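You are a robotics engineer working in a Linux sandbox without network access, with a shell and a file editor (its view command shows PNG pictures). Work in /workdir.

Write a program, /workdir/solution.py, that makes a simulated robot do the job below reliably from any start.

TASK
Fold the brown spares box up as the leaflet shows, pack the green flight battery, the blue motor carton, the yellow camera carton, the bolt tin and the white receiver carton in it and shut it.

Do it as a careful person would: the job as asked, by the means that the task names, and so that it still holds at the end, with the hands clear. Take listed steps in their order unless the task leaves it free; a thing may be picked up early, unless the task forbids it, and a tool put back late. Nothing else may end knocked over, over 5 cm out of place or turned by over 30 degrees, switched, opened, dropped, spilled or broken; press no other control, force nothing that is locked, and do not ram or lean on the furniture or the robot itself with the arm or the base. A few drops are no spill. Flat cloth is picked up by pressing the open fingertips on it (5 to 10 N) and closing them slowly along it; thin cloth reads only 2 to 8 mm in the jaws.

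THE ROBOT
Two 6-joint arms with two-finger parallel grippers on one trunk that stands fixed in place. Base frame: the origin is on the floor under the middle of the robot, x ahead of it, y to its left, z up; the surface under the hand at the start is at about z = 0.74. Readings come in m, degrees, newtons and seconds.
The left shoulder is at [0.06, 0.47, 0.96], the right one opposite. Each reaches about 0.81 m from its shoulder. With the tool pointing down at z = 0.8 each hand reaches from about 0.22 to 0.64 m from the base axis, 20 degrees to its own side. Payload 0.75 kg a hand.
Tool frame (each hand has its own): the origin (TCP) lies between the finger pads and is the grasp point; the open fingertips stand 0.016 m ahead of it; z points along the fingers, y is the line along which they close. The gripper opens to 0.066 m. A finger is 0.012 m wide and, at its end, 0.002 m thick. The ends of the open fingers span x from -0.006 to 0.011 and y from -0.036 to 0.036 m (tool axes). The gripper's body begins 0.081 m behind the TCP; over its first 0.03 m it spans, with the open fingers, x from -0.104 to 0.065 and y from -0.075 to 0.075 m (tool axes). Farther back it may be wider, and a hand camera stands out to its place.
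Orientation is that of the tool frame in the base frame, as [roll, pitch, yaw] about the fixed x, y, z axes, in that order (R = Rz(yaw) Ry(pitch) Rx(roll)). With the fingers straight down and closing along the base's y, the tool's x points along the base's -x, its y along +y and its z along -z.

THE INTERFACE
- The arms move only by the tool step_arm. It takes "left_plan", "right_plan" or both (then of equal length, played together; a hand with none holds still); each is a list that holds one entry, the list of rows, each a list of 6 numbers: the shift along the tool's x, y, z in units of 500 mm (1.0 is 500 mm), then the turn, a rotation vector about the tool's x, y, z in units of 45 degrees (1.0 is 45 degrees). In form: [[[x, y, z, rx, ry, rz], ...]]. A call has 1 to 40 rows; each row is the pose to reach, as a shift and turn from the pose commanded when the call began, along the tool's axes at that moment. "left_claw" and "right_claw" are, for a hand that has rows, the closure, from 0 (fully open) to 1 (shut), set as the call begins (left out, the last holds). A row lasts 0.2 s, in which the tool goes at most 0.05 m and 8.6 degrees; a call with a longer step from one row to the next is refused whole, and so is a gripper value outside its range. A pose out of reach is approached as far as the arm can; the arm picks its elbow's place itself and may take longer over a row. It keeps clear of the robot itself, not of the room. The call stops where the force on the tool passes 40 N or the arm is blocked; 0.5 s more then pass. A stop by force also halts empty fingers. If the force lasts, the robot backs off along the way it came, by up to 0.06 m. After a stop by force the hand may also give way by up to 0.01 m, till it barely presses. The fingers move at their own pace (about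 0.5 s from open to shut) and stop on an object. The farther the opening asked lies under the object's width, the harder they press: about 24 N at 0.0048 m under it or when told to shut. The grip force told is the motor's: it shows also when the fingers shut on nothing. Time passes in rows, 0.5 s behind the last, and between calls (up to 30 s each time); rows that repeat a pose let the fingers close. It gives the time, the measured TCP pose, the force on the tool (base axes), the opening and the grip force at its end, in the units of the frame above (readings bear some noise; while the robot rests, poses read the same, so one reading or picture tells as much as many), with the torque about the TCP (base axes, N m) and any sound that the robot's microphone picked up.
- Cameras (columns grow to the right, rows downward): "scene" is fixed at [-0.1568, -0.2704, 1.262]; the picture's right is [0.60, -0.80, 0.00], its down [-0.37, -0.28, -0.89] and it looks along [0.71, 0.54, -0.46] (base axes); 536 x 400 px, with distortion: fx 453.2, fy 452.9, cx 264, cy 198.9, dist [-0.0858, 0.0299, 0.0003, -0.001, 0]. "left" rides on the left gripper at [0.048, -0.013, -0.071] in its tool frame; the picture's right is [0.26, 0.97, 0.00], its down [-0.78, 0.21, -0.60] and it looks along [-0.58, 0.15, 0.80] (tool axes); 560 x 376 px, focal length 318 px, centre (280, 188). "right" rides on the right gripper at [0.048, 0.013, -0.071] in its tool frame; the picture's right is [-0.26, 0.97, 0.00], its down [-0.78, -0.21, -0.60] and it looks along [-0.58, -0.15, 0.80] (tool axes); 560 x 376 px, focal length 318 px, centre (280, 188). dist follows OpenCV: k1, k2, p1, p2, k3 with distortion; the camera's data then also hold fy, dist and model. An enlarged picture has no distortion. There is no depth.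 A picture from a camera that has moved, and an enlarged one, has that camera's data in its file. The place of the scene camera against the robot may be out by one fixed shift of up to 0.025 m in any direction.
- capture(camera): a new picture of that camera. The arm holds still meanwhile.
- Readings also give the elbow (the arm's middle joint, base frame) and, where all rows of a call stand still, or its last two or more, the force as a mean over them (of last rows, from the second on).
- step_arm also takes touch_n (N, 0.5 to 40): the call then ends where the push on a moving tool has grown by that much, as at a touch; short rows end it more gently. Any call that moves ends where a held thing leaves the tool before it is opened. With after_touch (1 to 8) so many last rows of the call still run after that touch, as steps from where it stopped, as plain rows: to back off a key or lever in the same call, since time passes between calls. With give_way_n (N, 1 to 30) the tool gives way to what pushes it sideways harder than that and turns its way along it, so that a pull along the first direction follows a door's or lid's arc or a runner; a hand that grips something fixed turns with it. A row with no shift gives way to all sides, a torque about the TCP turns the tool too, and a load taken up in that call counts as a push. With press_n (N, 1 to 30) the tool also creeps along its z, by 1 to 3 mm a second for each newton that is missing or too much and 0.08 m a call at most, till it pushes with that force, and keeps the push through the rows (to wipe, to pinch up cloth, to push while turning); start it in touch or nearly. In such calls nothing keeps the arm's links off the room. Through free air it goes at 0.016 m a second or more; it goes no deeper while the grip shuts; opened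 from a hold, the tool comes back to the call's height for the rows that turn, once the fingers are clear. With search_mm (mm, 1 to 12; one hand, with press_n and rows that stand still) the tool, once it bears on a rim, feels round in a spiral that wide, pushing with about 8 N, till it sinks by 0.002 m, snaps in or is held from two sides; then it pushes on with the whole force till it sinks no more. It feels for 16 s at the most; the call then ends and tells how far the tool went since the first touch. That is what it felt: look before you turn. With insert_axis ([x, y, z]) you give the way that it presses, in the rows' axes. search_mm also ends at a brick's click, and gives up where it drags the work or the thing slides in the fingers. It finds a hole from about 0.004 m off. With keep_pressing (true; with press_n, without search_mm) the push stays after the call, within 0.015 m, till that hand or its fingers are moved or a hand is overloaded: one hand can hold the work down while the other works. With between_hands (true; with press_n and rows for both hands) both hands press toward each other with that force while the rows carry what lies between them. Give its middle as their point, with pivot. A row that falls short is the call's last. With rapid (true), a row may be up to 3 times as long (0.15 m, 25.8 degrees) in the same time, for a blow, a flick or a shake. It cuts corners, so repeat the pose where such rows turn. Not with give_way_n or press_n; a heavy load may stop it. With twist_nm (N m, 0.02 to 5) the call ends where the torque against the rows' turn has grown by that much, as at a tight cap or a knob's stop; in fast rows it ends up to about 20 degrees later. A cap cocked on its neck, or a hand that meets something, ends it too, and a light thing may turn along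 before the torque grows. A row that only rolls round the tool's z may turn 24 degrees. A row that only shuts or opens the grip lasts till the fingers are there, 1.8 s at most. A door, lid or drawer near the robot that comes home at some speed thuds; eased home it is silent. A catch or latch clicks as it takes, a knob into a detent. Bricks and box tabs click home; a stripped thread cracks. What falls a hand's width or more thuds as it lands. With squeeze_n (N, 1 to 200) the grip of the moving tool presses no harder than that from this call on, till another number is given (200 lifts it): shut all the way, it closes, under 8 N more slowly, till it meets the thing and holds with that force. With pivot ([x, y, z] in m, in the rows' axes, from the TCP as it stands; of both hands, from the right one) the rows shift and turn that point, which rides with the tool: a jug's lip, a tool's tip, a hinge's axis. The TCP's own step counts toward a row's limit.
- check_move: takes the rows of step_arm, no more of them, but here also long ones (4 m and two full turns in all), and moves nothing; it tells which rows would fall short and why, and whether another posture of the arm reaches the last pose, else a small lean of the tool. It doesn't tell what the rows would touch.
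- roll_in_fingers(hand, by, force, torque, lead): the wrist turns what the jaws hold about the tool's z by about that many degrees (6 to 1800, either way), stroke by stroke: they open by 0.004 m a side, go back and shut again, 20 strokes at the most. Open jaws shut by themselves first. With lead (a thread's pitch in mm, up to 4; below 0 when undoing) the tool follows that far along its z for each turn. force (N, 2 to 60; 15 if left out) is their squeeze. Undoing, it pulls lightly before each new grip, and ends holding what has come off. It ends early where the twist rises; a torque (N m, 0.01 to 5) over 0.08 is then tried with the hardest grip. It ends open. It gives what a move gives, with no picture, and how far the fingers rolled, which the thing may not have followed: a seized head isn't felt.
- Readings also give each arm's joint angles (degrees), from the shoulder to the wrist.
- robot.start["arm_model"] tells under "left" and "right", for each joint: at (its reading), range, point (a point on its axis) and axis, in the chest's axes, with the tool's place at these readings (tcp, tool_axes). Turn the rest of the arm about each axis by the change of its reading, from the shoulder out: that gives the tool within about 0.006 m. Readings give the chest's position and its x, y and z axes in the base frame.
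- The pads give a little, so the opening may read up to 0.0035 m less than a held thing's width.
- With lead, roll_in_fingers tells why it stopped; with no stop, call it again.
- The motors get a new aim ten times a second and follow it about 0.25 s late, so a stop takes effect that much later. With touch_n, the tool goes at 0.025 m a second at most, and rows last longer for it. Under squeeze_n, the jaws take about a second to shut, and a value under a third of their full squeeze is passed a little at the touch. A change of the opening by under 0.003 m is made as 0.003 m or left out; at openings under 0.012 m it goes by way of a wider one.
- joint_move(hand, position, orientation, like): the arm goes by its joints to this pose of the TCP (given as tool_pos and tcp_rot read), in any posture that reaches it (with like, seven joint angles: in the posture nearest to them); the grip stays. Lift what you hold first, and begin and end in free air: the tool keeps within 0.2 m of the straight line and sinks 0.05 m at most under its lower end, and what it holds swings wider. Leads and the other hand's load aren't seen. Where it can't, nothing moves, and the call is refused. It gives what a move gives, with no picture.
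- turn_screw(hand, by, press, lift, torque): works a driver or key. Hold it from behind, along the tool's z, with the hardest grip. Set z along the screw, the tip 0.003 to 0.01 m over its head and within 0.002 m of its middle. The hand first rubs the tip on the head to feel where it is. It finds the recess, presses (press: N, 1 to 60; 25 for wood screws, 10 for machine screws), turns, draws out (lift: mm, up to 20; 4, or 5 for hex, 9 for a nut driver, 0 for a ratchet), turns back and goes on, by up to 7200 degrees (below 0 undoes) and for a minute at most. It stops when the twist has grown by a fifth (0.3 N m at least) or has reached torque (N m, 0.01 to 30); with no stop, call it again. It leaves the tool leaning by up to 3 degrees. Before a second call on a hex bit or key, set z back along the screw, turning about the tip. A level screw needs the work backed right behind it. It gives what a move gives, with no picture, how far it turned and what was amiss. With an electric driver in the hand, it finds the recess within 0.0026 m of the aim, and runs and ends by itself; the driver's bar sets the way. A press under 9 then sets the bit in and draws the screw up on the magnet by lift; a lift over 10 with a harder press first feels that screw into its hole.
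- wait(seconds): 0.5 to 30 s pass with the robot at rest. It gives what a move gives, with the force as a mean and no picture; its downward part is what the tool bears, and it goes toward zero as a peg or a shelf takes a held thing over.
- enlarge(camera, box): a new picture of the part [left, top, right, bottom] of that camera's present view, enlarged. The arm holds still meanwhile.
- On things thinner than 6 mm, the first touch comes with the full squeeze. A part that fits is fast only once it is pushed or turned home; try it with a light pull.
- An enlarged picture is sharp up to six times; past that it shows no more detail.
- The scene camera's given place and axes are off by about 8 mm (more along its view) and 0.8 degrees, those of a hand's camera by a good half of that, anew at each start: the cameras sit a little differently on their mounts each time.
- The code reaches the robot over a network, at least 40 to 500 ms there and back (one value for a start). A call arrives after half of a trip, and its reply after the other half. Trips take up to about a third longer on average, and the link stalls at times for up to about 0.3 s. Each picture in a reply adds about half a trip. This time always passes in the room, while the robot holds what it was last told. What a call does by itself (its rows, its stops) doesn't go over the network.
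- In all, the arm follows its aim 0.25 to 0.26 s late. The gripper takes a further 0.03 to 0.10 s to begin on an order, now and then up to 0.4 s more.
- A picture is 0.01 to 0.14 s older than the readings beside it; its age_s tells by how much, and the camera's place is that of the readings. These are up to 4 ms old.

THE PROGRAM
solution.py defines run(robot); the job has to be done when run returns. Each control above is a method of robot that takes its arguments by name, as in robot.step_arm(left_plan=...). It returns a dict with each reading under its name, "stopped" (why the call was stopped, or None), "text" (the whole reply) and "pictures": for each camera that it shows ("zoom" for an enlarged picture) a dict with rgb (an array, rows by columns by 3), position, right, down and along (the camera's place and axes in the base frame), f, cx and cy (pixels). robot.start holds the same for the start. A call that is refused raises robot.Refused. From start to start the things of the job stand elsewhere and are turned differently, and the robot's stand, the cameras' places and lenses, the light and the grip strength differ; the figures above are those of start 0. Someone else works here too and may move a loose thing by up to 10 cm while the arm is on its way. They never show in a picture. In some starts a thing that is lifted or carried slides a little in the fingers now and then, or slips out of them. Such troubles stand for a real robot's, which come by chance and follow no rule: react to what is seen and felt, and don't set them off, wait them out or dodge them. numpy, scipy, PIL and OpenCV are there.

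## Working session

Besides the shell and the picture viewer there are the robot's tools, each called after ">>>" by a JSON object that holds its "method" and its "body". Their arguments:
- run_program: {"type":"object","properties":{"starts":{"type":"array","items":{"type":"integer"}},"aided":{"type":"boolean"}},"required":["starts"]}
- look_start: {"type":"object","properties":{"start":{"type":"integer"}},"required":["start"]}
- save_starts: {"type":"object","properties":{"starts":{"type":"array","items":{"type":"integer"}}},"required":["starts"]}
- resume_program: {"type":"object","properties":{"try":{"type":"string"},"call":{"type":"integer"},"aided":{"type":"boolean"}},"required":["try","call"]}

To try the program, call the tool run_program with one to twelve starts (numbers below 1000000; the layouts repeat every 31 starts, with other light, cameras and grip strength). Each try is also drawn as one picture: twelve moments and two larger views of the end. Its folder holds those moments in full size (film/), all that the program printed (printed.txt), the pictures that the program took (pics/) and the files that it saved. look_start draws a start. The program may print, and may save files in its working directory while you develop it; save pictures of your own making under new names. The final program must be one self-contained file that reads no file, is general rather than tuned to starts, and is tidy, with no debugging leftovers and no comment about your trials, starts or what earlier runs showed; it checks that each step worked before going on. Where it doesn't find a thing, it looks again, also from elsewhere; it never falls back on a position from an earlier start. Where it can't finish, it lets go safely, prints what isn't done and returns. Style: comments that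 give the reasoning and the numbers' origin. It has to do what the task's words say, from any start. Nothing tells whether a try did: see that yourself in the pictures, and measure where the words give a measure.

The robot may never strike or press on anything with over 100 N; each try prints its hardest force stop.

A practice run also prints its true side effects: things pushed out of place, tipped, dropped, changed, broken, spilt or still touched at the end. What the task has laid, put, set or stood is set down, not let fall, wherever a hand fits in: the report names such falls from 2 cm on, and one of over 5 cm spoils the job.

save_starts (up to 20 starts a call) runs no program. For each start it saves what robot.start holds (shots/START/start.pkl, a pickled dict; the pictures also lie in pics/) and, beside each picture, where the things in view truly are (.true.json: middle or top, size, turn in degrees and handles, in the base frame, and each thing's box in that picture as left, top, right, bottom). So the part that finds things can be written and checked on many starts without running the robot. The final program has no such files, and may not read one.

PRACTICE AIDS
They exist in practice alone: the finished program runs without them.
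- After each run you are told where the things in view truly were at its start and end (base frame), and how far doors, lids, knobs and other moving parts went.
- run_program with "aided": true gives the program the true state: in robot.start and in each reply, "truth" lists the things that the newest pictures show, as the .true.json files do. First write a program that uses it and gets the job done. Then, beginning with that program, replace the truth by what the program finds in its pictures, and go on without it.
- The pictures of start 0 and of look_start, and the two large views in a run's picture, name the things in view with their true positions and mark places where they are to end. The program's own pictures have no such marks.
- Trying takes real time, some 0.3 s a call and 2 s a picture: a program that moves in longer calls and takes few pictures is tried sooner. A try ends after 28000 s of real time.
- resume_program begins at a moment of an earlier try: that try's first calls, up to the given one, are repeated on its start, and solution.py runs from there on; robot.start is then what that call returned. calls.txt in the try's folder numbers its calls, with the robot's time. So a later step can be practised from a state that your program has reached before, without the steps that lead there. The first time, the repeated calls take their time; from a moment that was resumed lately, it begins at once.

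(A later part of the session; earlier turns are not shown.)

```bash
cd /workdir && cat src/kin.py src/arm.py
```

```text
from functools import lru_cache

import cv2
import numpy as np
from scipy.optimize import least_squares
from scipy.spatial.transform import Rotation as Rot

MM = 1e-3
X, Y, Z = np.eye(3)


# ---------------------------------------------------------------- geometry

def unit(v):
    v = np.asarray(v, float)
    return v / np.linalg.norm(v)


def rot(axis, deg):
    return cv2.Rodrigues(unit(axis) * np.radians(deg))[0]


def rotvec(R):
    return Rot.from_matrix(R).as_rotvec()


def pose(R=None, p=(0, 0, 0)):
    T = np.eye(4)
    if R is not None:
        T[:3, :3] = R
    T[:3, 3] = p
    return T


def inv(T):
    return pose(T[:3, :3].T, -T[:3, :3].T @ T[:3, 3])


def apply(T, points):
    return np.asarray(points, float) @ T[:3, :3].T + T[:3, 3]


def nudge(x):
    """The pose of a shift x[:3] (m) and a rotation vector x[3:] (radians)."""
    return pose(cv2.Rodrigues(np.array(x[3:6], float))[0], x[:3])


def hinge(point, axis, deg):
    R = rot(axis, deg)
    return pose(R, point - R @ np.asarray(point, float))


def shifted(T, d):
    return pose(T[:3, :3], T[:3, 3] + d)


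def gap(A, B):
    """Distance (m) and angle (degrees) between two poses."""
    c = (np.trace(A[:3, :3].T @ B[:3, :3]) - 1) / 2
    return np.linalg.norm(A[:3, 3] - B[:3, 3]), np.degrees(np.arccos(np.clip(c, -1, 1)))


def blend(A, B, t, about=(0, 0, 0)):
    """The pose at t between A and B; the point 'about' (tool axes) goes straight."""
    R = A[:3, :3] @ cv2.Rodrigues(t * rotvec(A[:3, :3].T @ B[:3, :3]))[0]
    return pose(R, (1 - t) * apply(A, about) + t * apply(B, about) - R @ about)


def spin(i, a):
    """Rotation by a (radians) about the coordinate axis i."""
    j, k = (i + 1) % 3, (i + 2) % 3
    R = np.eye(3)
    R[j, j] = R[k, k] = np.cos(a)
    R[k, j] = np.sin(a)
    R[j, k] = -R[k, j]
    return R


def on_table(x, y, heading, height):
    return pose(spin(2, heading), (x, y, height))


def heading_of(T):
    return np.arctan2(T[1, 0], T[0, 0])


class Chain:
    """Kinematics of one arm. The link lengths are those of robot.start["arm_model"];
    its third joint is fixed and left out. The right arm mirrors the left."""

    UPPER, FORE, HAND = np.array([0.06, 0, 0.3]), 0.3, 0.2
    FLANGE = np.array([[0, 0, 1.0], [0, 1, 0], [-1, 0, 0]])

    def __init__(self, side, start):
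        model = start["arm_model"][side]
        self.sign = -1.0 if side == "left" else 1.0
        self.shoulder = np.add(model["point"][1], start["chest position"])
        self.limits = np.radians(np.delete(model["range"], 2, 0))

    def links(self, q):
        """Tool pose, joint axes and a point on each axis."""
        s = self.sign
        waist = spin(2, s * q[0])
        elbow = self.shoulder + waist @ spin(1, q[1]) @ self.UPPER
        fore = waist @ spin(1, q[1] + q[2] - np.pi / 2)
        wrist = elbow + fore[:, 0] * self.FORE
        rolled = fore @ spin(0, s * q[3])
        hand = rolled @ spin(1, q[4]) @ spin(0, s * q[5])
        axes = [s * Z, waist[:, 1], waist[:, 1], s * fore[:, 0], rolled[:, 1], s * hand[:, 0]]
        points = [self.shoulder, self.shoulder, elbow, wrist, wrist, wrist]
        return pose(hand @ self.FLANGE, wrist + hand[:, 0] * self.HAND), np.array(axes), np.array(points)

    def forward(self, q):
        return self.links(q)[0]

    def inverse(self, T, near=None):
        """Joint angles for T with the elbow up, or None. Of the two wrist postures it takes
        the one nearest to 'near', else the one with the wrist bent down."""
        s = self.sign
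        w = T[:3, 3] - T[:3, 2] * self.HAND - self.shoulder
        heading, r, d = np.arctan2(w[1], w[0]), np.hypot(w[0], w[1]), np.linalg.norm(w)
        upper = np.linalg.norm(self.UPPER)
        c = (upper ** 2 + d ** 2 - self.FORE ** 2) / (2 * upper * d)
        if abs(c) > 1:
            return None
        lean = np.arctan2(r, w[2]) - np.arccos(c) - np.arctan2(self.UPPER[0], self.UPPER[2])
        elbow = spin(1, lean) @ self.UPPER
        pitch = np.arctan2(elbow[2] - w[2], r - elbow[0])
        M = (spin(2, heading) @ spin(1, pitch)).T @ T[:3, :3] @ self.FLANGE.T
        both = [np.array([s * heading, lean, pitch - lean + np.pi / 2,
                          s * np.arctan2(k * M[1, 0], -k * M[2, 0]),
                          k * np.arccos(np.clip(M[0, 0], -1, 1)),
                          s * np.arctan2(k * M[0, 1], k * M[0, 2])]) for k in (1, -1)]
        return both[0] if near is None else min(both, key=lambda q: np.abs(q - near).sum())
from kin import *
from lens import *
# ---------------------------------------------------------------- the arms

class Trouble(Exception):
    """A step did not work."""


class Stopped(Trouble):
    """The robot ended a move by itself."""


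class Slipped(Stopped):
    """What the fingers held has left them."""


# The fingers as the scene camera shows them (tool axes, m): each ends in an edge 10 mm wide and
# 1.3 mm thick, 16 mm ahead of the TCP. From there back the inner face falls away by 0.095, the
# outer face by 0.43, and the two narrow sides by 0.2 (+x) and 0.35 (-x).
TIP = np.array([3.6, 0, 16]) * MM
OPEN = 66 * MM


def finger(k, width=OPEN):
    """The middle of the inner edge of the fingertip on the side k (+1 or -1) of the tool's y."""
    return TIP + [0, k * width / 2, 0]


@lru_cache
def hand_points(width):
    """Points on the hand's skin (tool axes), about 7 mm apart on the fingers, which come first."""
    points = []
    for k in (-1, 1):
        for d in range(0, 85, 7):
            inner, outer = width / MM / 2 + 0.095 * d, width / MM / 2 + min(1.3 + 0.43 * d, 30)
            xs = np.linspace(max(-1.4 - 0.35 * d, -28), 8.6 + 0.2 * d, 2 + d // 14)
            points += [(x, k * y, 16 - d) for x in xs for y in (inner, outer)]
    # the jaws' rail, the camera, its bracket on the other side, and the wrist
    for xs, half, z in (((-22, 22), 77, -74), ((48, 65), 35, -62), ((-104, -80, -55), 25, -94), ((-35, 35), 35, -170)):
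        points += [(x, y, z - dz) for x in xs for y in np.linspace(-half, half, 7) for dz in (0, 30)]
    return np.array(points) * MM


def claw_for(width):
    return float(np.clip(1 - width / OPEN, 0, 1))


def tool(point, at, along, across):
    """Tool pose with its own 'point' at 'at', the fingers along 'along', y near 'across'."""
    z = unit(along)
    y = unit(across - z * np.dot(across, z))
    R = np.c_[np.cross(y, z), y, z]
    return pose(R, at - R @ point)


class Arm:
    """One arm, driven by where its fingers truly are.

    A joint comes to rest short of its command by its friction and its sag, both measured from
    commands and readings in free air, so every row is sent that much farther. The zero errors
    of the joints and the camera's seat are found anew at each start (see calibrate)."""

    FRICTION = np.radians([0.13, 1.0, 0.36, 0.08, 0.16, 0.15])
    SAG = np.radians([0, 2.88, 1.45, 2.4, 2.0, 0])  # per metre of level lever
    STIFFNESS = np.array([170, 195, 300, 75, 135, 10.0])  # N m per radian
    press, press_at = 0.0, TIP  # newtons with which this point of the tool bears down
    drag = np.zeros(3)  # how hard it pulls along the table meanwhile, as a share of that
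    pinning = False  # it holds the blank down while the other hand works
    lost = False  # after a stop the commanded pose is known to some millimetres only

    def __init__(self, side, start):
        self.side = side
        self.chain = Chain(side, start)
        self.zero = np.zeros(6)   # true joint angles less the readings
        self.seat = np.eye(4)     # true tool frame in the frame that the joints give
        self.read(start)
        self.told_mount = inv(self.reading) @ camera_pose(start["pictures"][side])
        self.mount = self.told_mount
        self.command = self.reading
        self.aim = self.q         # joint angles last aimed at
        self.slack = np.zeros(6)  # where each joint stands in its friction band, -1 to 1
        self.drift = np.zeros(3)  # what the command has to lie beside the model's

    def read(self, reply):
        R = Rot.from_euler("xyz", reply[self.side + "_tcp_rot"], degrees=True).as_matrix()
        self.reading = pose(R, reply[self.side + "_tool_pos"])
        coarse = np.radians(np.delete(reply[self.side + "_joint angles"], 2))
        fine = self.chain.inverse(self.reading, coarse)
        self.q = fine if fine is not None and np.abs(fine - coarse).max() < 0.03 else coarse
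        self.width = reply[self.side + "_gripper_width"]
        self.force = np.array(reply[self.side + "_ft_force"])

    def true(self, q):
        return self.chain.forward(q + self.zero) @ self.seat

    @property
    def now(self):
        return self.true(self.q)

    @property
    def goal(self):
        return self.true(self.aim)

    def solve(self, T, near=None):
        q = self.chain.inverse(T @ inv(self.seat), near)
        return None if q is None else q - self.zero

    def margin(self, q):
        """How many degrees q keeps from the joints' ends, a straight elbow (11.3) and the
        wrist's singular posture; below 0 it should not be used."""
        if q is None:
            return -180.0
        low, high = self.chain.limits.T
        return np.degrees(min((q - low).min() - 0.07, (high - q).min() - 0.07, q[2] - 0.40, q[4] - 0.14))

    def sag(self, q):
        T, axes, points = self.chain.links(q)
        loads = np.array([points[3]] * 3 + [T[:3, 3]] * 3)
        return self.SAG * (np.cross(loads - points, Z) * axes).sum(1)

    def lean(self, q):
        """How far each joint is to be sent beyond q for the hand to bear down."""
        T, axes, points = self.chain.links(q)
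        force = self.press * (self.drag - Z)
        return np.cross(axes, apply(T, self.press_at) - points) @ force / self.STIFFNESS

    def lead(self, q, slack):
        """How far each joint is to be sent ahead for its friction. The shoulder's grows with the
        arm's weight on it; where the hand bears down, the table carries much of that."""
        wrist = self.chain.links(q)[2][3] - self.chain.shoulder
        lead = self.FRICTION * slack
        lead[1] *= (0.33 + 1.8 * np.hypot(*wrist[:2])) * (1 - min(self.press / 17, 1) * (0.7 if slack[1] < 0 else 0.2))
        return lead

    def rows(self, path, loaded):
        """Commands for a path of joint angles. Under load the reading lags on purpose, so the
        path goes on from the last aim; in free air it goes on from the reading."""
        last, slack, out = self.aim if loaded else self.q, self.slack, []
        for q in path:
            slack = np.clip(slack + (q - last) / np.radians(0.1), -1, 1)
            sent = q + self.sag(q) + self.lean(q) + self.lead(q, slack)
            T = self.chain.forward(np.clip(sent, *(self.chain.limits.T + [[0.015], [-0.015]])))
            out.append((shifted(T, self.drift), q, slack))
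            last = q
        return out


class Rig:
    """The robot with both its arms."""

    ROW, TURN = 0.048, 8.3  # the most that a row may go, m and degrees

    def __init__(self, robot):
        self.robot = robot
        self.left, self.right = self.arms = [Arm(s, robot.start) for s in ("left", "right")]
        self.text = ""

    def other(self, arm):
        return self.left if arm is self.right else self.right

    def call(self, name, **args):
        try:
            reply = getattr(self.robot, name)(**args)
        except self.robot.Refused as refusal:
            raise Trouble(f"the robot refused a move: {refusal}") from None
        if "left_tool_pos" in reply:
            for arm in self.arms:
                arm.read(reply)
            self.text += reply["text"]
        return reply

    def jump(self, arm, q):
        """Go by the joints, in free air. It also makes the commanded pose known exactly."""
        T = arm.chain.forward(q + arm.sag(q))
        self.call("joint_move", hand=arm.side, position=T[:3, 3].tolist(),
                  orientation=Rot.from_matrix(T[:3, :3]).as_euler("xyz", degrees=True).tolist(),
                  like=np.insert(np.degrees(q), 2, 0).tolist())
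        arm.command, arm.aim, arm.drift, arm.lost = T, q, np.zeros(3), False
        arm.slack = np.clip((q - arm.q) / arm.FRICTION, -1, 1)

    def play(self, paths, width=None, loaded=False, rest=1, **options):
        """Send {arm: joint angles for each row}."""
        n = max(len(p) for p in paths.values()) + rest
        plans = {a: a.rows(list(p) + [p[-1]] * (n - len(p)), loaded) for a, p in paths.items()}
        steps = {a: [] for a in plans}
        for i in range(n):  # split the rows that the friction's lead has made too long
            before = {a: plans[a][i - 1][0] if i else a.command for a in plans}
            parts = max(int(max(np.divide(gap(before[a], plans[a][i][0]), (self.ROW, self.TURN)))) + 1
                        for a in plans)
            for a in plans:
                T, q, slack = plans[a][i]
                steps[a] += [(blend(before[a], T, (k + 1) / parts), q, slack) for k in range(parts)]
        for a, w in (width or {}).items():
            options[a.side + "_claw"] = claw_for(w)
        for first in range(0, len(next(iter(steps.values()))), 40):
            args = dict(options)
            for a in steps:
                moves = [inv(a.command) @ s[0] for s in steps[a][first:first + 40]]
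                args[a.side + "_plan"] = [[np.r_[D[:3, 3] / 0.5, np.degrees(rotvec(D[:3, :3])) / 45].tolist()
                                           for D in moves]]
            reply = self.call("step_arm", **args)
            stopped = reply["stopped"] or ("out of reach" in reply["text"] and "a pose was out of reach")
            if stopped:  # both hands' commands are now their measured poses
                for a in self.arms:
                    a.command, a.aim = a.chain.forward(a.q + a.sag(a.q)), a.q
                    a.slack, a.lost = np.zeros(6), True
                for a in self.arms:
                    if a.pinning and a not in paths:
                        self.play({a: [a.aim]}, loaded=True, rest=0)
                    else:
                        a.press, a.pinning = 0.0, False
                raise (Slipped if "left the tool" in stopped else Stopped)(stopped)
            for a in steps:
                a.command, a.aim, a.slack = steps[a][first:first + 40][-1]

    def trace(self, arm, poses, step=0.01, about=TIP):
        """Joint angles along straight lines through the poses, 'step' m (or 300 degrees
        for each metre of it) a row."""
        T, q, path = arm.goal, arm.aim, []
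        for goal in poses:
            d = np.linalg.norm(apply(goal, about) - apply(T, about))
            n = int(max(d / step, gap(T, goal)[1] / min(7.0, 500 * step))) + 1
            for k in range(n):
                q = arm.solve(blend(T, goal, (k + 1) / n, about), q)
                if q is None:
                    raise Trouble(f"the {arm.side} hand does not reach {goal[:3, 3].round(3)}")
                path.append(q)
            T = goal
        return path

    def move(self, arm, *poses, step=0.01, about=TIP, width=None, **options):
        return self.play({arm: self.trace(arm, poses, step, about)},
                         None if width is None else {arm: width}, **options)

    def swing(self, arm, *stations, width=None):
        """A free move through these joint angles, straight in the joints, 33 mm a row at the most."""
        fine = np.vstack([np.linspace(a, b, 9)[:-1] for a, b in zip((arm.aim,) + stations, stations)] + [stations[-1]])
        poses = [arm.true(q) for q in fine]
        rows = np.cumsum([0] + [max(np.divide(gap(a, b), (0.033, 7.2))) + 1e-6 for a, b in zip(poses, poses[1:])])
        marks = np.linspace(0, rows[-1], int(rows[-1]) + 2)[1:]
        self.play({arm: np.array([np.interp(marks, rows, joint) for joint in fine.T]).T}, None if width is None else {arm: width})
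        if gap(arm.now, arm.goal)[0] > 0.012:
            self.jump(arm, arm.aim)
        if gap(arm.now, arm.goal)[0] > 0.025:
            arm.aim, arm.lost = arm.q, True
            raise Trouble(f"the {arm.side} hand did not get where it was sent")

    def settle(self, arm, within=1 * MM, about=TIP, tries=4):
        """In free air, bring the reading to the aim; returns what is left."""
        for i in range(tries + 1):
            off = apply(arm.goal, about) - apply(arm.now, about)
            if np.linalg.norm(off) < within or i == tries:
                return off
            arm.drift = np.clip(arm.drift + 0.6 * off, -0.02, 0.02)
            self.play({arm: [arm.aim]})

    def grip(self, arm, width, rows=3, **options):
        return self.play({arm: [arm.aim] * rows}, {arm: width}, loaded=True, rest=0, **options)

    def look(self, arm=None):
        """A picture of a hand's camera, with the joint angles at which it was taken, or of the
        scene camera. "open" is 0 where the hand's own fingers may be."""
        name = arm.side if arm else "scene"
        shot = dict(self.call("capture", camera=name)["pictures"][name])
        shot["pose"], shot["open"] = camera_pose(shot), np.ones(shot["rgb"].shape[:2], np.uint8)
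        if arm:
            q = arm.chain.inverse(shot["pose"] @ inv(arm.told_mount), arm.q)
            shot["q"] = arm.q if q is None else q
            shot["pose"] = arm.true(shot["q"]) @ arm.mount
            points = hand_points(OPEN)
            fingers = [apply(arm.true(shot["q"]), points[(k * points[:, 1] > 0) & (points[:, 2] > -0.06)]) for k in (-1, 1)]
            shot["open"] -= cv2.dilate(painted(shot, fingers), np.ones((13, 13)))
        return shot


def camera_pose(shot):
    U, _, V = np.linalg.svd(np.c_[shot["right"], shot["down"], shot["along"]])
    return pose(U @ V, shot["position"])
```

```bash
cd /workdir && cat src/lens.py src/see.py src/box.py src/track.py
```

```text
from kin import *
# ---------------------------------------------------------------- cameras

def pixels(shot, points):
    """Columns and rows of points given in the camera's axes."""
    z = np.maximum(points[..., 2], 1e-3)
    x, y = points[..., 0] / z, points[..., 1] / z
    if "dist" in shot:
        k1, k2, p1, p2, k3 = shot["dist"]
        r2 = np.minimum(x * x + y * y, 1.5)
        s = 1 + k1 * r2 + k2 * r2 ** 2 + k3 * r2 ** 3
        x, y = x * s + 2 * p1 * x * y + p2 * (r2 + 2 * x * x), y * s + p1 * (r2 + 2 * y * y) + 2 * p2 * x * y
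    return np.stack([shot["f"] * x + shot["cx"], shot.get("fy", shot["f"]) * y + shot["cy"]], -1) - 0.5


def sample(image, uv):
    uv = uv.astype(np.float32)
    return cv2.remap(image, uv[..., 0], uv[..., 1], cv2.INTER_LINEAR, borderMode=cv2.BORDER_REPLICATE)


def in_view(shot, uv, rim=3):
    h, w = shot["rgb"].shape[:2]
    return (uv[..., 0] > rim) & (uv[..., 0] < w - 1 - rim) & (uv[..., 1] > rim) & (uv[..., 1] < h - 1 - rim)


def painted(shot, solids):
    """The pixels that convex solids cover, each given by points on it."""
    mask, view = np.zeros(shot["rgb"].shape[:2], np.uint8), inv(shot["pose"])
    for points in solids:
        points = apply(view, points)
        points = points[points[:, 2] > 0.02]
        if len(points) > 2:
            cv2.fillConvexPoly(mask, cv2.convexHull(np.int32(pixels(shot, points) * 16)), 1, shift=4)
    return mask
from arm import *
# ---------------------------------------------------------------- pictures

def layers(shot):
    """Brightness and brownness. Card is far redder than blue under any lamp; the table, the
    walls and the robot are grey. The 60 keeps the grain of dark places down."""
    if "light" not in shot:
        rgb = shot["rgb"].astype(np.float32)
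        shot["light"] = rgb.sum(2)
        shot["brown"] = (rgb[..., 0] - rgb[..., 2]) / (shot["light"] + 60)
    return shot["light"], shot["brown"]


def normals(shot, view, points, along, outward):
    """Pixels of edge points and the edges' normals in the picture, pointing outward."""
    uv = pixels(shot, apply(view, points))
    t = pixels(shot, apply(view, points + along * MM)) - uv
    n = np.c_[t[:, 1], -t[:, 0]] / (np.linalg.norm(t, axis=1)[:, None] + 1e-9)
    out = pixels(shot, apply(view, points + outward * MM)) - uv
    return uv, n * np.sign((n * out).sum(1))[:, None]


def steepest_fall(image, uv, n, reach):
    """Where, within 'reach' pixels along each normal, the image falls most over 3 pixels."""
    k = np.arange(-reach - 2, reach + 2.1, 0.5)
    lines = uv[:, None] + k[None, :, None] * n[:, None]
    side = np.c_[n[:, 1], -n[:, 0]][:, None]
    values = sum(sample(image, lines + side * d) for d in (-1.5, 0, 1.5)) / 3
    fall = cv2.GaussianBlur(values[:, :-6] - values[:, 6:], (5, 1), 0)
    i, r = fall[:, 1:-1].argmax(1) + 1, np.arange(len(uv))
    a, b, c = fall[r, i - 1], fall[r, i], fall[r, i + 1]
    offset = k[i + 3] + np.clip(0.25 * (a - c) / np.minimum(a - 2 * b + c, -1e-6), -0.5, 0.5)
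    return uv + offset[:, None] * n, b


class Edges:
    """Points of a model's edges and where a picture shows them."""

    def __init__(self, shot, points, n, hits, keep):
        self.shot, self.points, self.n, self.hits = shot, points[keep], n[keep], hits[keep]

    def misfit(self, view):
        return ((pixels(self.shot, apply(view, self.points)) - self.hits) * self.n).sum(1)


def finger_edges(shot, view, reach):
    """The outline of the two open fingertips, dark against what lies behind."""
    points, along, outward = [], [], []
    for k in (-1, 1):
        for a, b, out in (((9.0, 35.2, 14), (13.0, 43.8, -6), (1, 0, 0)),
                          ((7.1, 33, 16), (0.1, 33, 16), (0, -1, 0)),
                          ((-2.1, 33.2, 14), (-10.2, 35.4, -9), (0, -1, 0))):
            a, b, out = np.multiply([a, b, out], [1, k, 1])
            points += list(np.linspace(a, b, 8) * MM)
            along += [unit(b - a)] * 8
            outward += [out] * 8
    points = np.array(points)
    uv, n = normals(shot, view, points, np.array(along), np.array(outward, float))
    hits, rise = steepest_fall(-layers(shot)[0], uv, n, reach)
    return Edges(shot, points, n, hits, rise > 50)


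# Half the outline of the flat blank (mm), from a rectified picture of it. Origin: the middle of
# the floor panel, on the table; y runs toward the lid.
HALF = np.array([(36, -200), (38, -203), (69, -203), (71, -200), (90.8, -200), (94.3, -144), (100.3, -144),
                 (100.3, -148), (136.5, -148), (146, -128), (146, -89.2), (148, -89.2), (148, 89.2),
                 (146, 89.2), (146, 128), (136.5, 148), (100.3, 148), (93, 149.6), (101, 151.3), (109.5, 157),
                 (118, 167.5), (127, 182), (135, 197.5), (135, 293), (93, 309.6), (92.7, 316.7), (87, 317),
                 (76, 359.6)]) * MM
OUTLINE = np.vstack([HALF, HALF[::-1] * [-1, 1]])
CARD = 3 * MM


def rim_points(polygon, step=6 * MM):
    """Points along the sides of a polygon (counter-clockwise), with the sides' directions."""
    points, along = [], []
    for a, b in zip(polygon, np.roll(polygon, -1, 0)):
        length = np.linalg.norm(b - a)
        if length > 8 * MM:
            n = int(length / step)
            points += list(a + (np.arange(n)[:, None] + 0.5) / n * (b - a))
            along += [(b - a) / length] * n
    return np.pad(points, ((0, 0), (0, 1))), np.pad(along, ((0, 0), (0, 1)))


def card_edges(shot, view, points, along, outward, reach):
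    """Where card gives way to something grey that is not a dark finger in front of it."""
    light, brown = layers(shot)
    uv, n = normals(shot, view, points, along, outward)
    hits, fall = steepest_fall(brown, uv, n, reach)
    inner, outer = sample(light, hits[:, None] + np.array([-3, 3])[:, None] * n[:, None]).T
    keep = (fall > 0.05) & in_view(shot, hits) & (outer > 0.45 * inner) & (apply(view, points)[:, 2] > 0.03)
    return Edges(shot, points, n, hits, keep)


def blank_edges(shot, view, reach):
    points, along = rim_points(OUTLINE)
    outward = np.cross(along, Z)
    # Where the cut face is in view, the outline is its lower edge.
    points[:, 2] = np.where(((inv(view)[:3, 3] - points) * outward).sum(1) > 0, 0, CARD)
    return card_edges(shot, view, points, along, outward, reach)


def fit_view(find, shot, view, reaches, doubt=(0.05, 0.1)):
    """Refine the pose of a model in the camera's axes, in ever narrower searches. 'doubt' is
    how far (m, radians) it may go for the cost of one pixel."""
    for reach in reaches:
        edges = find(shot, view, reach)
        x = least_squares(lambda x: np.r_[edges.misfit(nudge(x) @ view), x / np.repeat(doubt, 3)],
                          np.zeros(6), loss="cauchy", f_scale=max(0.4, reach / 8), x_scale=0.01, max_nfev=25).x
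        view = nudge(x) @ view
    return view, find(shot, view, reaches[-1])


def calibrate(shots, blank):
    """Find each arm's zero errors and camera seat, and the blank's place, from pictures
    {arm: [shot]} that show the flat blank beyond the open fingers. Returns the blank's pose
    and the median misfit in pixels."""
    seen = {}
    for arm, series in shots.items():
        bright = dict(series[0], rgb=np.percentile([s["rgb"] for s in series], 75, axis=0))
        bright.pop("light", None)
        starts = [pose(p=(x, y, 0)) @ inv(arm.mount) for x in (-0.006, 0.006) for y in (-0.006, 0.006)]
        fits = [fit_view(finger_edges, bright, v, (20, 10, 5, 2), (0.01, 0.003)) for v in starts]
        tips = max(fits, key=lambda f: (np.abs(f[1].misfit(f[0])) < 0.7).sum())[1]
        views = []
        for shot in series:
            view, edges = fit_view(blank_edges, shot, inv(shot["pose"]) @ shot["blank"], (20, 10, 5, 3))
            if (np.abs(edges.misfit(view)) < 0.7).sum() > 50:
                views.append((edges, view))
        seen[arm] = tips, views
    # The spreads are those of the robot's data sheet: wrist zeros 2 degrees, camera seat 4 mm and
    # 0.4 degrees. A picture's own pose may be off by 0.7 mm and 0.12 degrees (play in the gears).
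    spread = np.r_[np.radians([0.6, 0.6, 0.6, 2, 2, 2]), [4 * MM] * 3, np.radians([0.45] * 3), [1 * MM] * 3]
    play = np.r_[[0.7 * MM] * 3, np.radians([0.12] * 3)]
    base = np.r_[blank[:2, 3], np.arctan2(blank[1, 0], blank[0, 0]), blank[2, 3]]

    def whitened(edges, view):
        """The edges' own best view and the matrix that weighs a step from it."""
        fit = least_squares(lambda x: edges.misfit(nudge(x) @ view), np.zeros(6), loss="cauchy", f_scale=0.4, x_scale=0.01)
        info = fit.jac.T @ fit.jac / 0.6 ** 2 + np.eye(6)
        return nudge(fit.x) @ view, np.linalg.cholesky(np.linalg.inv(np.linalg.inv(info) + np.diag(play ** 2))).T

    measured = {arm: [(e.shot["q"], *whitened(e, view)) for e, view in views]
                for arm, (_, views) in seen.items()}

    def unpack(x):
        for i, arm in enumerate(seen):
            v = x[4 + 15 * i:19 + 15 * i] * spread
            arm.zero, arm.seat = v[:6], pose(p=v[12:])
            arm.mount = pose(p=v[6:9]) @ arm.told_mount @ nudge(np.r_[0, 0, 0, v[9:12]])
        return on_table(*(base + x[:4] * [0.03, 0.03, 0.1, 0.002]))

    def misfit(x):
        B, out = unpack(x), [x]
        for arm, (tips, _) in seen.items():
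            out.append(tips.misfit(inv(arm.mount)) / 1.0)
            for q, view, weight in measured[arm]:
                D = inv(arm.true(q) @ arm.mount) @ B @ inv(view)
                out.append(weight @ np.r_[D[:3, 3], rotvec(D[:3, :3])])
        return np.concatenate(out)

    fit = least_squares(misfit, np.zeros(4 + 15 * len(seen)), loss="soft_l1", f_scale=2)
    return unpack(fit.x), {arm: len(m) for arm, m in measured.items()}, np.sqrt(np.mean(fit.fun ** 2))
from see import *
# ---------------------------------------------------------------- the box

def mirrored(half):
    return list(half) + [(-x, y) for x, y in half[::-1]]


def panel_table():
    """name: (parent, a point of the crease, the way the flat panel leaves it, outline), in mm on
    the flat blank, from a rectified picture of it. The origin is the middle of the floor, on the
    table; y runs toward the lid."""
    table = {
        "floor": (None, (0, 0), (0, 1), mirrored([(96.5, -91.5), (96.5, 91.5)])),
        "front wall": ("floor", (0, -91.5), (0, -1), mirrored([(98.3, -142.6), (98.3, -91.5)])),
        "wall top": ("front wall", (0, -142.6), (0, -1), mirrored([(94.3, -148.9), (94.3, -142.6)])),
        "inner wall": ("wall top", (0, -148.9), (0, -1),
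                       mirrored([(36, -200), (38, -203), (69, -203), (71, -200), (90.8, -200), (94, -148.9)])),
        "back wall": ("floor", (0, 91.5), (0, 1), mirrored([(96.5, 91.5), (96.5, 142.5)])),
        "lid": ("back wall", (0, 142.5), (0, 1), mirrored([(92.7, 142.5), (92.7, 315.5)])),
        "lid flap": ("lid", (0, 315.5), (0, 1), mirrored([(87, 315.5), (76, 359.6)])),
    }
    ear = [(100.3, 88), (146, 88), (146, 128), (136.5, 148), (100.3, 148)]
    wing = [(92, 149.6), (101, 151.3), (109.5, 157), (118, 167.5), (127, 182), (135, 197.5), (135, 293), (92, 309.6)]
    for name, s in (("right", 1), ("left", -1)):
        def placed(outline, t=1):
            return [(s * x, t * y) for x, y in outline][::s * t]
        table[name + " side"] = ("floor", (s * 96.5, 0), (s, 0), placed([(96.5, -89.2), (148, -89.2), (148, 89.2), (96.5, 89.2)]))
        table[name + " front ear"] = (name + " side", (s * 123, -88), (0, -1), placed(ear, -1))
        table[name + " back ear"] = (name + " side", (s * 123, 88), (0, 1), placed(ear))
        table[name + " lid wing"] = ("lid", (s * 92, 245), (s, 0), placed(wing))
    return table


class Panel:
    def __init__(self, parent, point, outward, outline):
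        self.parent, self.outline = parent, np.array(outline) * MM
        x = np.r_[outward, 0.0]
        # The crease's frame: x leaves it along the flat panel, z is up. Card bends at its middle.
        self.crease = pose(np.c_[x, np.cross(Z, x), Z], np.r_[np.array(point) * MM, CARD / 2])
        self.uncrease = inv(self.crease)
        self.rim, self.along = rim_points(self.outline)
        skin = np.vstack([np.pad(self.outline, ((0, 0), (0, 1))), self.rim[::4]])
        self.skin = np.vstack([skin, skin + Z * CARD])

    def folded(self, angle):
        return self.crease @ pose(spin(1, -np.radians(angle))) @ self.uncrease


PANELS = {name: Panel(*row) for name, row in panel_table().items()}


class Box:
    """Where the box is and how far each crease is bent."""

    def __init__(self, place, angles=None):
        self.place = place
        self.angle = dict.fromkeys(PANELS, 0.0) | (angles or {})
        self.frames = {"floor": place}

    def bent(self, angles):
        return Box(self.place, self.angle | angles)

    def frame(self, name):
        """Takes points of the flat blank to where they are on this panel."""
        if name not in self.frames:
            self.frames[name] = self.frame(PANELS[name].parent) @ PANELS[name].folded(self.angle[name])
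        return self.frames[name]

    def crease(self, name):
        return self.frame(PANELS[name].parent) @ PANELS[name].crease

    def slabs(self):
        """For each panel, points all round it."""
        return [apply(self.frame(name), panel.skin) for name, panel in PANELS.items()]
from box import *
# ---------------------------------------------------------------- finding the box

def colours(shot):
    """Brightness as a share of the table's, brownness beyond the table's, and tint (how far green
    lies under the mean of red and blue). The table is what is grey and not dark."""
    if "colours" not in shot:
        rgb = cv2.GaussianBlur(shot["rgb"].astype(np.float32), (3, 3), 0)
        light = rgb.sum(2)
        brown, tint = (rgb @ np.float32([[1, 1], [0, -2], [-1, 1]]) / (light[..., None] + 60)).transpose(2, 0, 1)
        grey = (np.abs(brown - 0.01) < 0.07) & (np.abs(tint) < 0.04) & (light > 200) & (shot["open"] > 0)
        level = np.percentile(brown[grey], 35) if grey.any() else 0.0
        grey &= np.abs(brown - level) < 0.02
        shot["colours"] = light / (np.median(light[grey]) if grey.any() else 350.0), brown - np.float32(level), tint
    return shot["colours"]


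def evidence(shot):
    """+1 where a picture shows card or wood, -1 where it shows something grey like the table, 0 at
    the robot and at all that has a colour. Under any lamp card is 0.13 browner than the table."""
    if "evidence" not in shot:
        light, brown, tint = colours(shot)
        known = (light > np.where(brown > 0.06, 0.25, 0.5)) & (np.abs(tint + 0.01) < 0.06) & (np.abs(brown - 0.08) < 0.14)
        shot["evidence"] = np.float32(np.clip((brown - 0.06) / 0.03, -1, 1) * known * shot["open"])
    return shot["evidence"]


class Ground:
    """The table from above, in cells of 5 mm."""

    CELL = 5 * MM
    LOW = np.array([0.1, -0.7])
    SHAPE = (160, 320)
    EDGE = 0.32  # the table's near edge lies before this x, wherever the robot stands

    def __init__(self, height):
        self.height = height
        self.points = np.dstack([np.indices(self.SHAPE).transpose(1, 2, 0) * self.CELL + self.LOW,
                                 np.full(self.SHAPE, height)])
        self.votes = np.zeros(self.SHAPE + (3,), np.float32)  # seen at all, as table, as wood

    def drape(self, shot, image):
        """An image of this camera, laid on the table; 0 where the camera does not look."""
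        points = apply(inv(shot["pose"]), self.points)
        uv = pixels(shot, points)
        seen = in_view(shot, uv) & (points[..., 2] > 0.6 * np.linalg.norm(points, axis=2))
        return (sample(image, uv).T * seen.T).T

    def find(self, box, shots, near=None):
        """Slide and turn the box's outline over the pictures. Returns its best place and the
        share of the outline and of a grey rim round it that fits there."""
        seen = np.float32(np.clip(sum(self.drape(s, evidence(s)) for s in shots), -1, 1))
        headings, allowed = np.radians(range(0, 360, 3)), 1
        if near is not None:
            headings = heading_of(near) + np.radians(range(-9, 10, 3))
            allowed = np.linalg.norm(self.points - near[:3, 3], axis=2) < 0.09
        slabs, found = Box(np.eye(4), box.angle).slabs(), []
        for heading in headings:
            inside = np.zeros((161, 161), np.uint8)
            for slab in slabs:
                cells = (slab @ spin(2, heading).T)[:, 1::-1] / self.CELL + 80
                cv2.fillConvexPoly(inside, cv2.convexHull(np.int32(cells * 16)), 1, shift=4)
            rim = np.ones((11, 11))
            stencil = (2 * np.float32(inside) - cv2.dilate(inside, rim)) * (1 - 0.7 * np.float32(cv2.erode(inside, rim)))
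            fits = cv2.filter2D(seen, -1, stencil / np.abs(stencil).sum(), borderType=cv2.BORDER_CONSTANT) * allowed
            found.append((fits.max(), heading, np.unravel_index(fits.argmax(), fits.shape)))
        share, heading, cell = max(found)
        return pose(spin(2, heading), self.points[cell]), share

    def add(self, shot, box):
        """Count what a picture shows of each cell; the box hides what lies behind it."""
        light, brown, tint = colours(shot)
        grey = (np.abs(brown) < 0.035) & (np.abs(tint) < 0.035) & (np.abs(light - 0.95) < 0.42)
        shown = shot["open"] * (1 - cv2.dilate(painted(shot, box.slabs()), np.ones((7, 7))))
        self.votes += self.drape(shot, np.float32(np.dstack([shown, shown * grey, shown * (evidence(shot) > 0.5)])))

    def clear(self, box):
        """Under the box and just round it there is nothing else."""
        under = np.zeros(self.SHAPE, np.uint8)
        for slab in box.slabs():
            cv2.fillConvexPoly(under, cv2.convexHull(np.int32((slab[:, :2] - self.LOW)[:, ::-1] / self.CELL + 0.5)), 1)
        self.votes[cv2.dilate(under, np.ones((5, 5))) > 0] = 99, 99, 0

    def update(self, goods=()):
        """How far each cell lies from all that is on the table ('to_things'), and from all but the
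        goods and the board that they stand on ('to_tall'). What was not seen counts as a thing."""
        seen, grey, wood = self.votes.transpose(2, 0, 1)
        x = self.points[..., 0]
        bare = (grey > 0.45 * seen + 0.1) | (x < self.EDGE)
        under = np.zeros(self.SHAPE, bool)
        for thing in goods:
            under |= thing.distance(self.points) < 0.025
        parts = cv2.connectedComponents(np.uint8((wood > 0.45 * seen + 0.1) | under))[1]
        self.board = np.isin(parts, parts[under]) & ~bare

        def distance(free):
            things = cv2.morphologyEx(np.uint8(~free), cv2.MORPH_OPEN, np.ones((3, 3)))
            return (cv2.distanceTransform(1 - things, cv2.DIST_L2, 5) - cv2.distanceTransform(things, cv2.DIST_L2, 5)) * self.CELL

        self.to_things, self.to_tall = distance(bare), distance(bare | self.board)

    def at(self, cells, points):
        i = np.clip(np.rint((points[..., :2] - self.LOW) / self.CELL).astype(int), 0, np.array(self.SHAPE) - 1)
        return cells[i[..., 0], i[..., 1]]


def outline_edges(box, shot, reach):
    """For each panel, the edges that the camera sees against the table. Of a cut edge's two
    corners, that one counts whose one face is turned to the camera and the other away."""
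    cover, found, expected = np.float32(painted(shot, box.slabs())), {}, 0
    for name, panel in PANELS.items():
        view = inv(shot["pose"]) @ box.frame(name)
        eye, outward = inv(view)[:3, 3], np.cross(panel.along, Z)
        upper = (eye[2] > CARD / 2) != (((eye - panel.rim) * outward).sum(1) > 0)
        points, outward = panel.rim + np.outer(upper, Z) * CARD, outward + np.outer(2 * upper - 1, Z)
        uv, n = normals(shot, view, points, panel.along, outward)
        beyond = uv[:, None] + np.array([2.5, 6])[:, None] * n[:, None]
        free = (sample(cover, beyond).sum(1) == 0) & in_view(shot, uv, 8) & (apply(view, points)[:, 2] > 0.05)
        free &= sample(shot["open"], beyond).all(1)
        if free.any():
            found[name] = card_edges(shot, view, points[free], panel.along[free], outward[free], reach)
            expected += (sample(evidence(shot), beyond[free])[:, 1] != 0).sum()
    return found, expected


def refit(box, shots, loose):
    """Fit the box's place and the creases {name: (least, most)} to pictures; all other bent creases
    may give a little. Returns the share of its outline that the pictures bear out, and the box."""
    names, known = [name for name in PANELS if name in loose or box.angle[name]], box.angle
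    views = [inv(shot["pose"]) for shot in shots]
    for reach in (26, 13, 6, 3):
        if reach in (26, 6):
            for name, (least, most) in loose.items():
                trials = [box.bent({name: a}) for a in np.arange(least, most + 1, 3.0)]
                box = max(trials, key=lambda b: sum(np.vdot(np.float32(painted(s, b.slabs())), evidence(s)) for s in shots)
                          - 3 * abs(b.angle[name] - box.angle[name]))
        found = [outline_edges(box, shot, reach) for shot in shots]
        prior = np.array([(box if name in loose else Box(box.place, known)).angle[name] for name in names])
        doubt = np.array([8 if name in loose else 1 for name in names])  # degrees, for the cost of a pixel

        def moved(x):
            return Box(box.place @ on_table(x[0] * 0.01, x[1] * 0.01, x[2] * 0.07, 0), known | dict(zip(names, prior + doubt * x[3:])))

        def offsets(b):
            return np.concatenate([[]] + [e.misfit(view @ b.frame(name)) for view, (edges, _) in zip(views, found)
                                          for name, e in edges.items()])

        def misfit(x):
            scale = max(0.7, reach / 6)
            off = offsets(moved(x)) / scale
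            return np.r_[x, scale * np.sign(off) * np.sqrt(np.log1p(off ** 2))]

        box = moved(least_squares(misfit, np.zeros(3 + len(names)), max_nfev=8, ftol=1e-3).x)
    return (np.abs(offsets(box)) < 1.6).sum() / max(sum(expected for _, expected in found), 60), box
```

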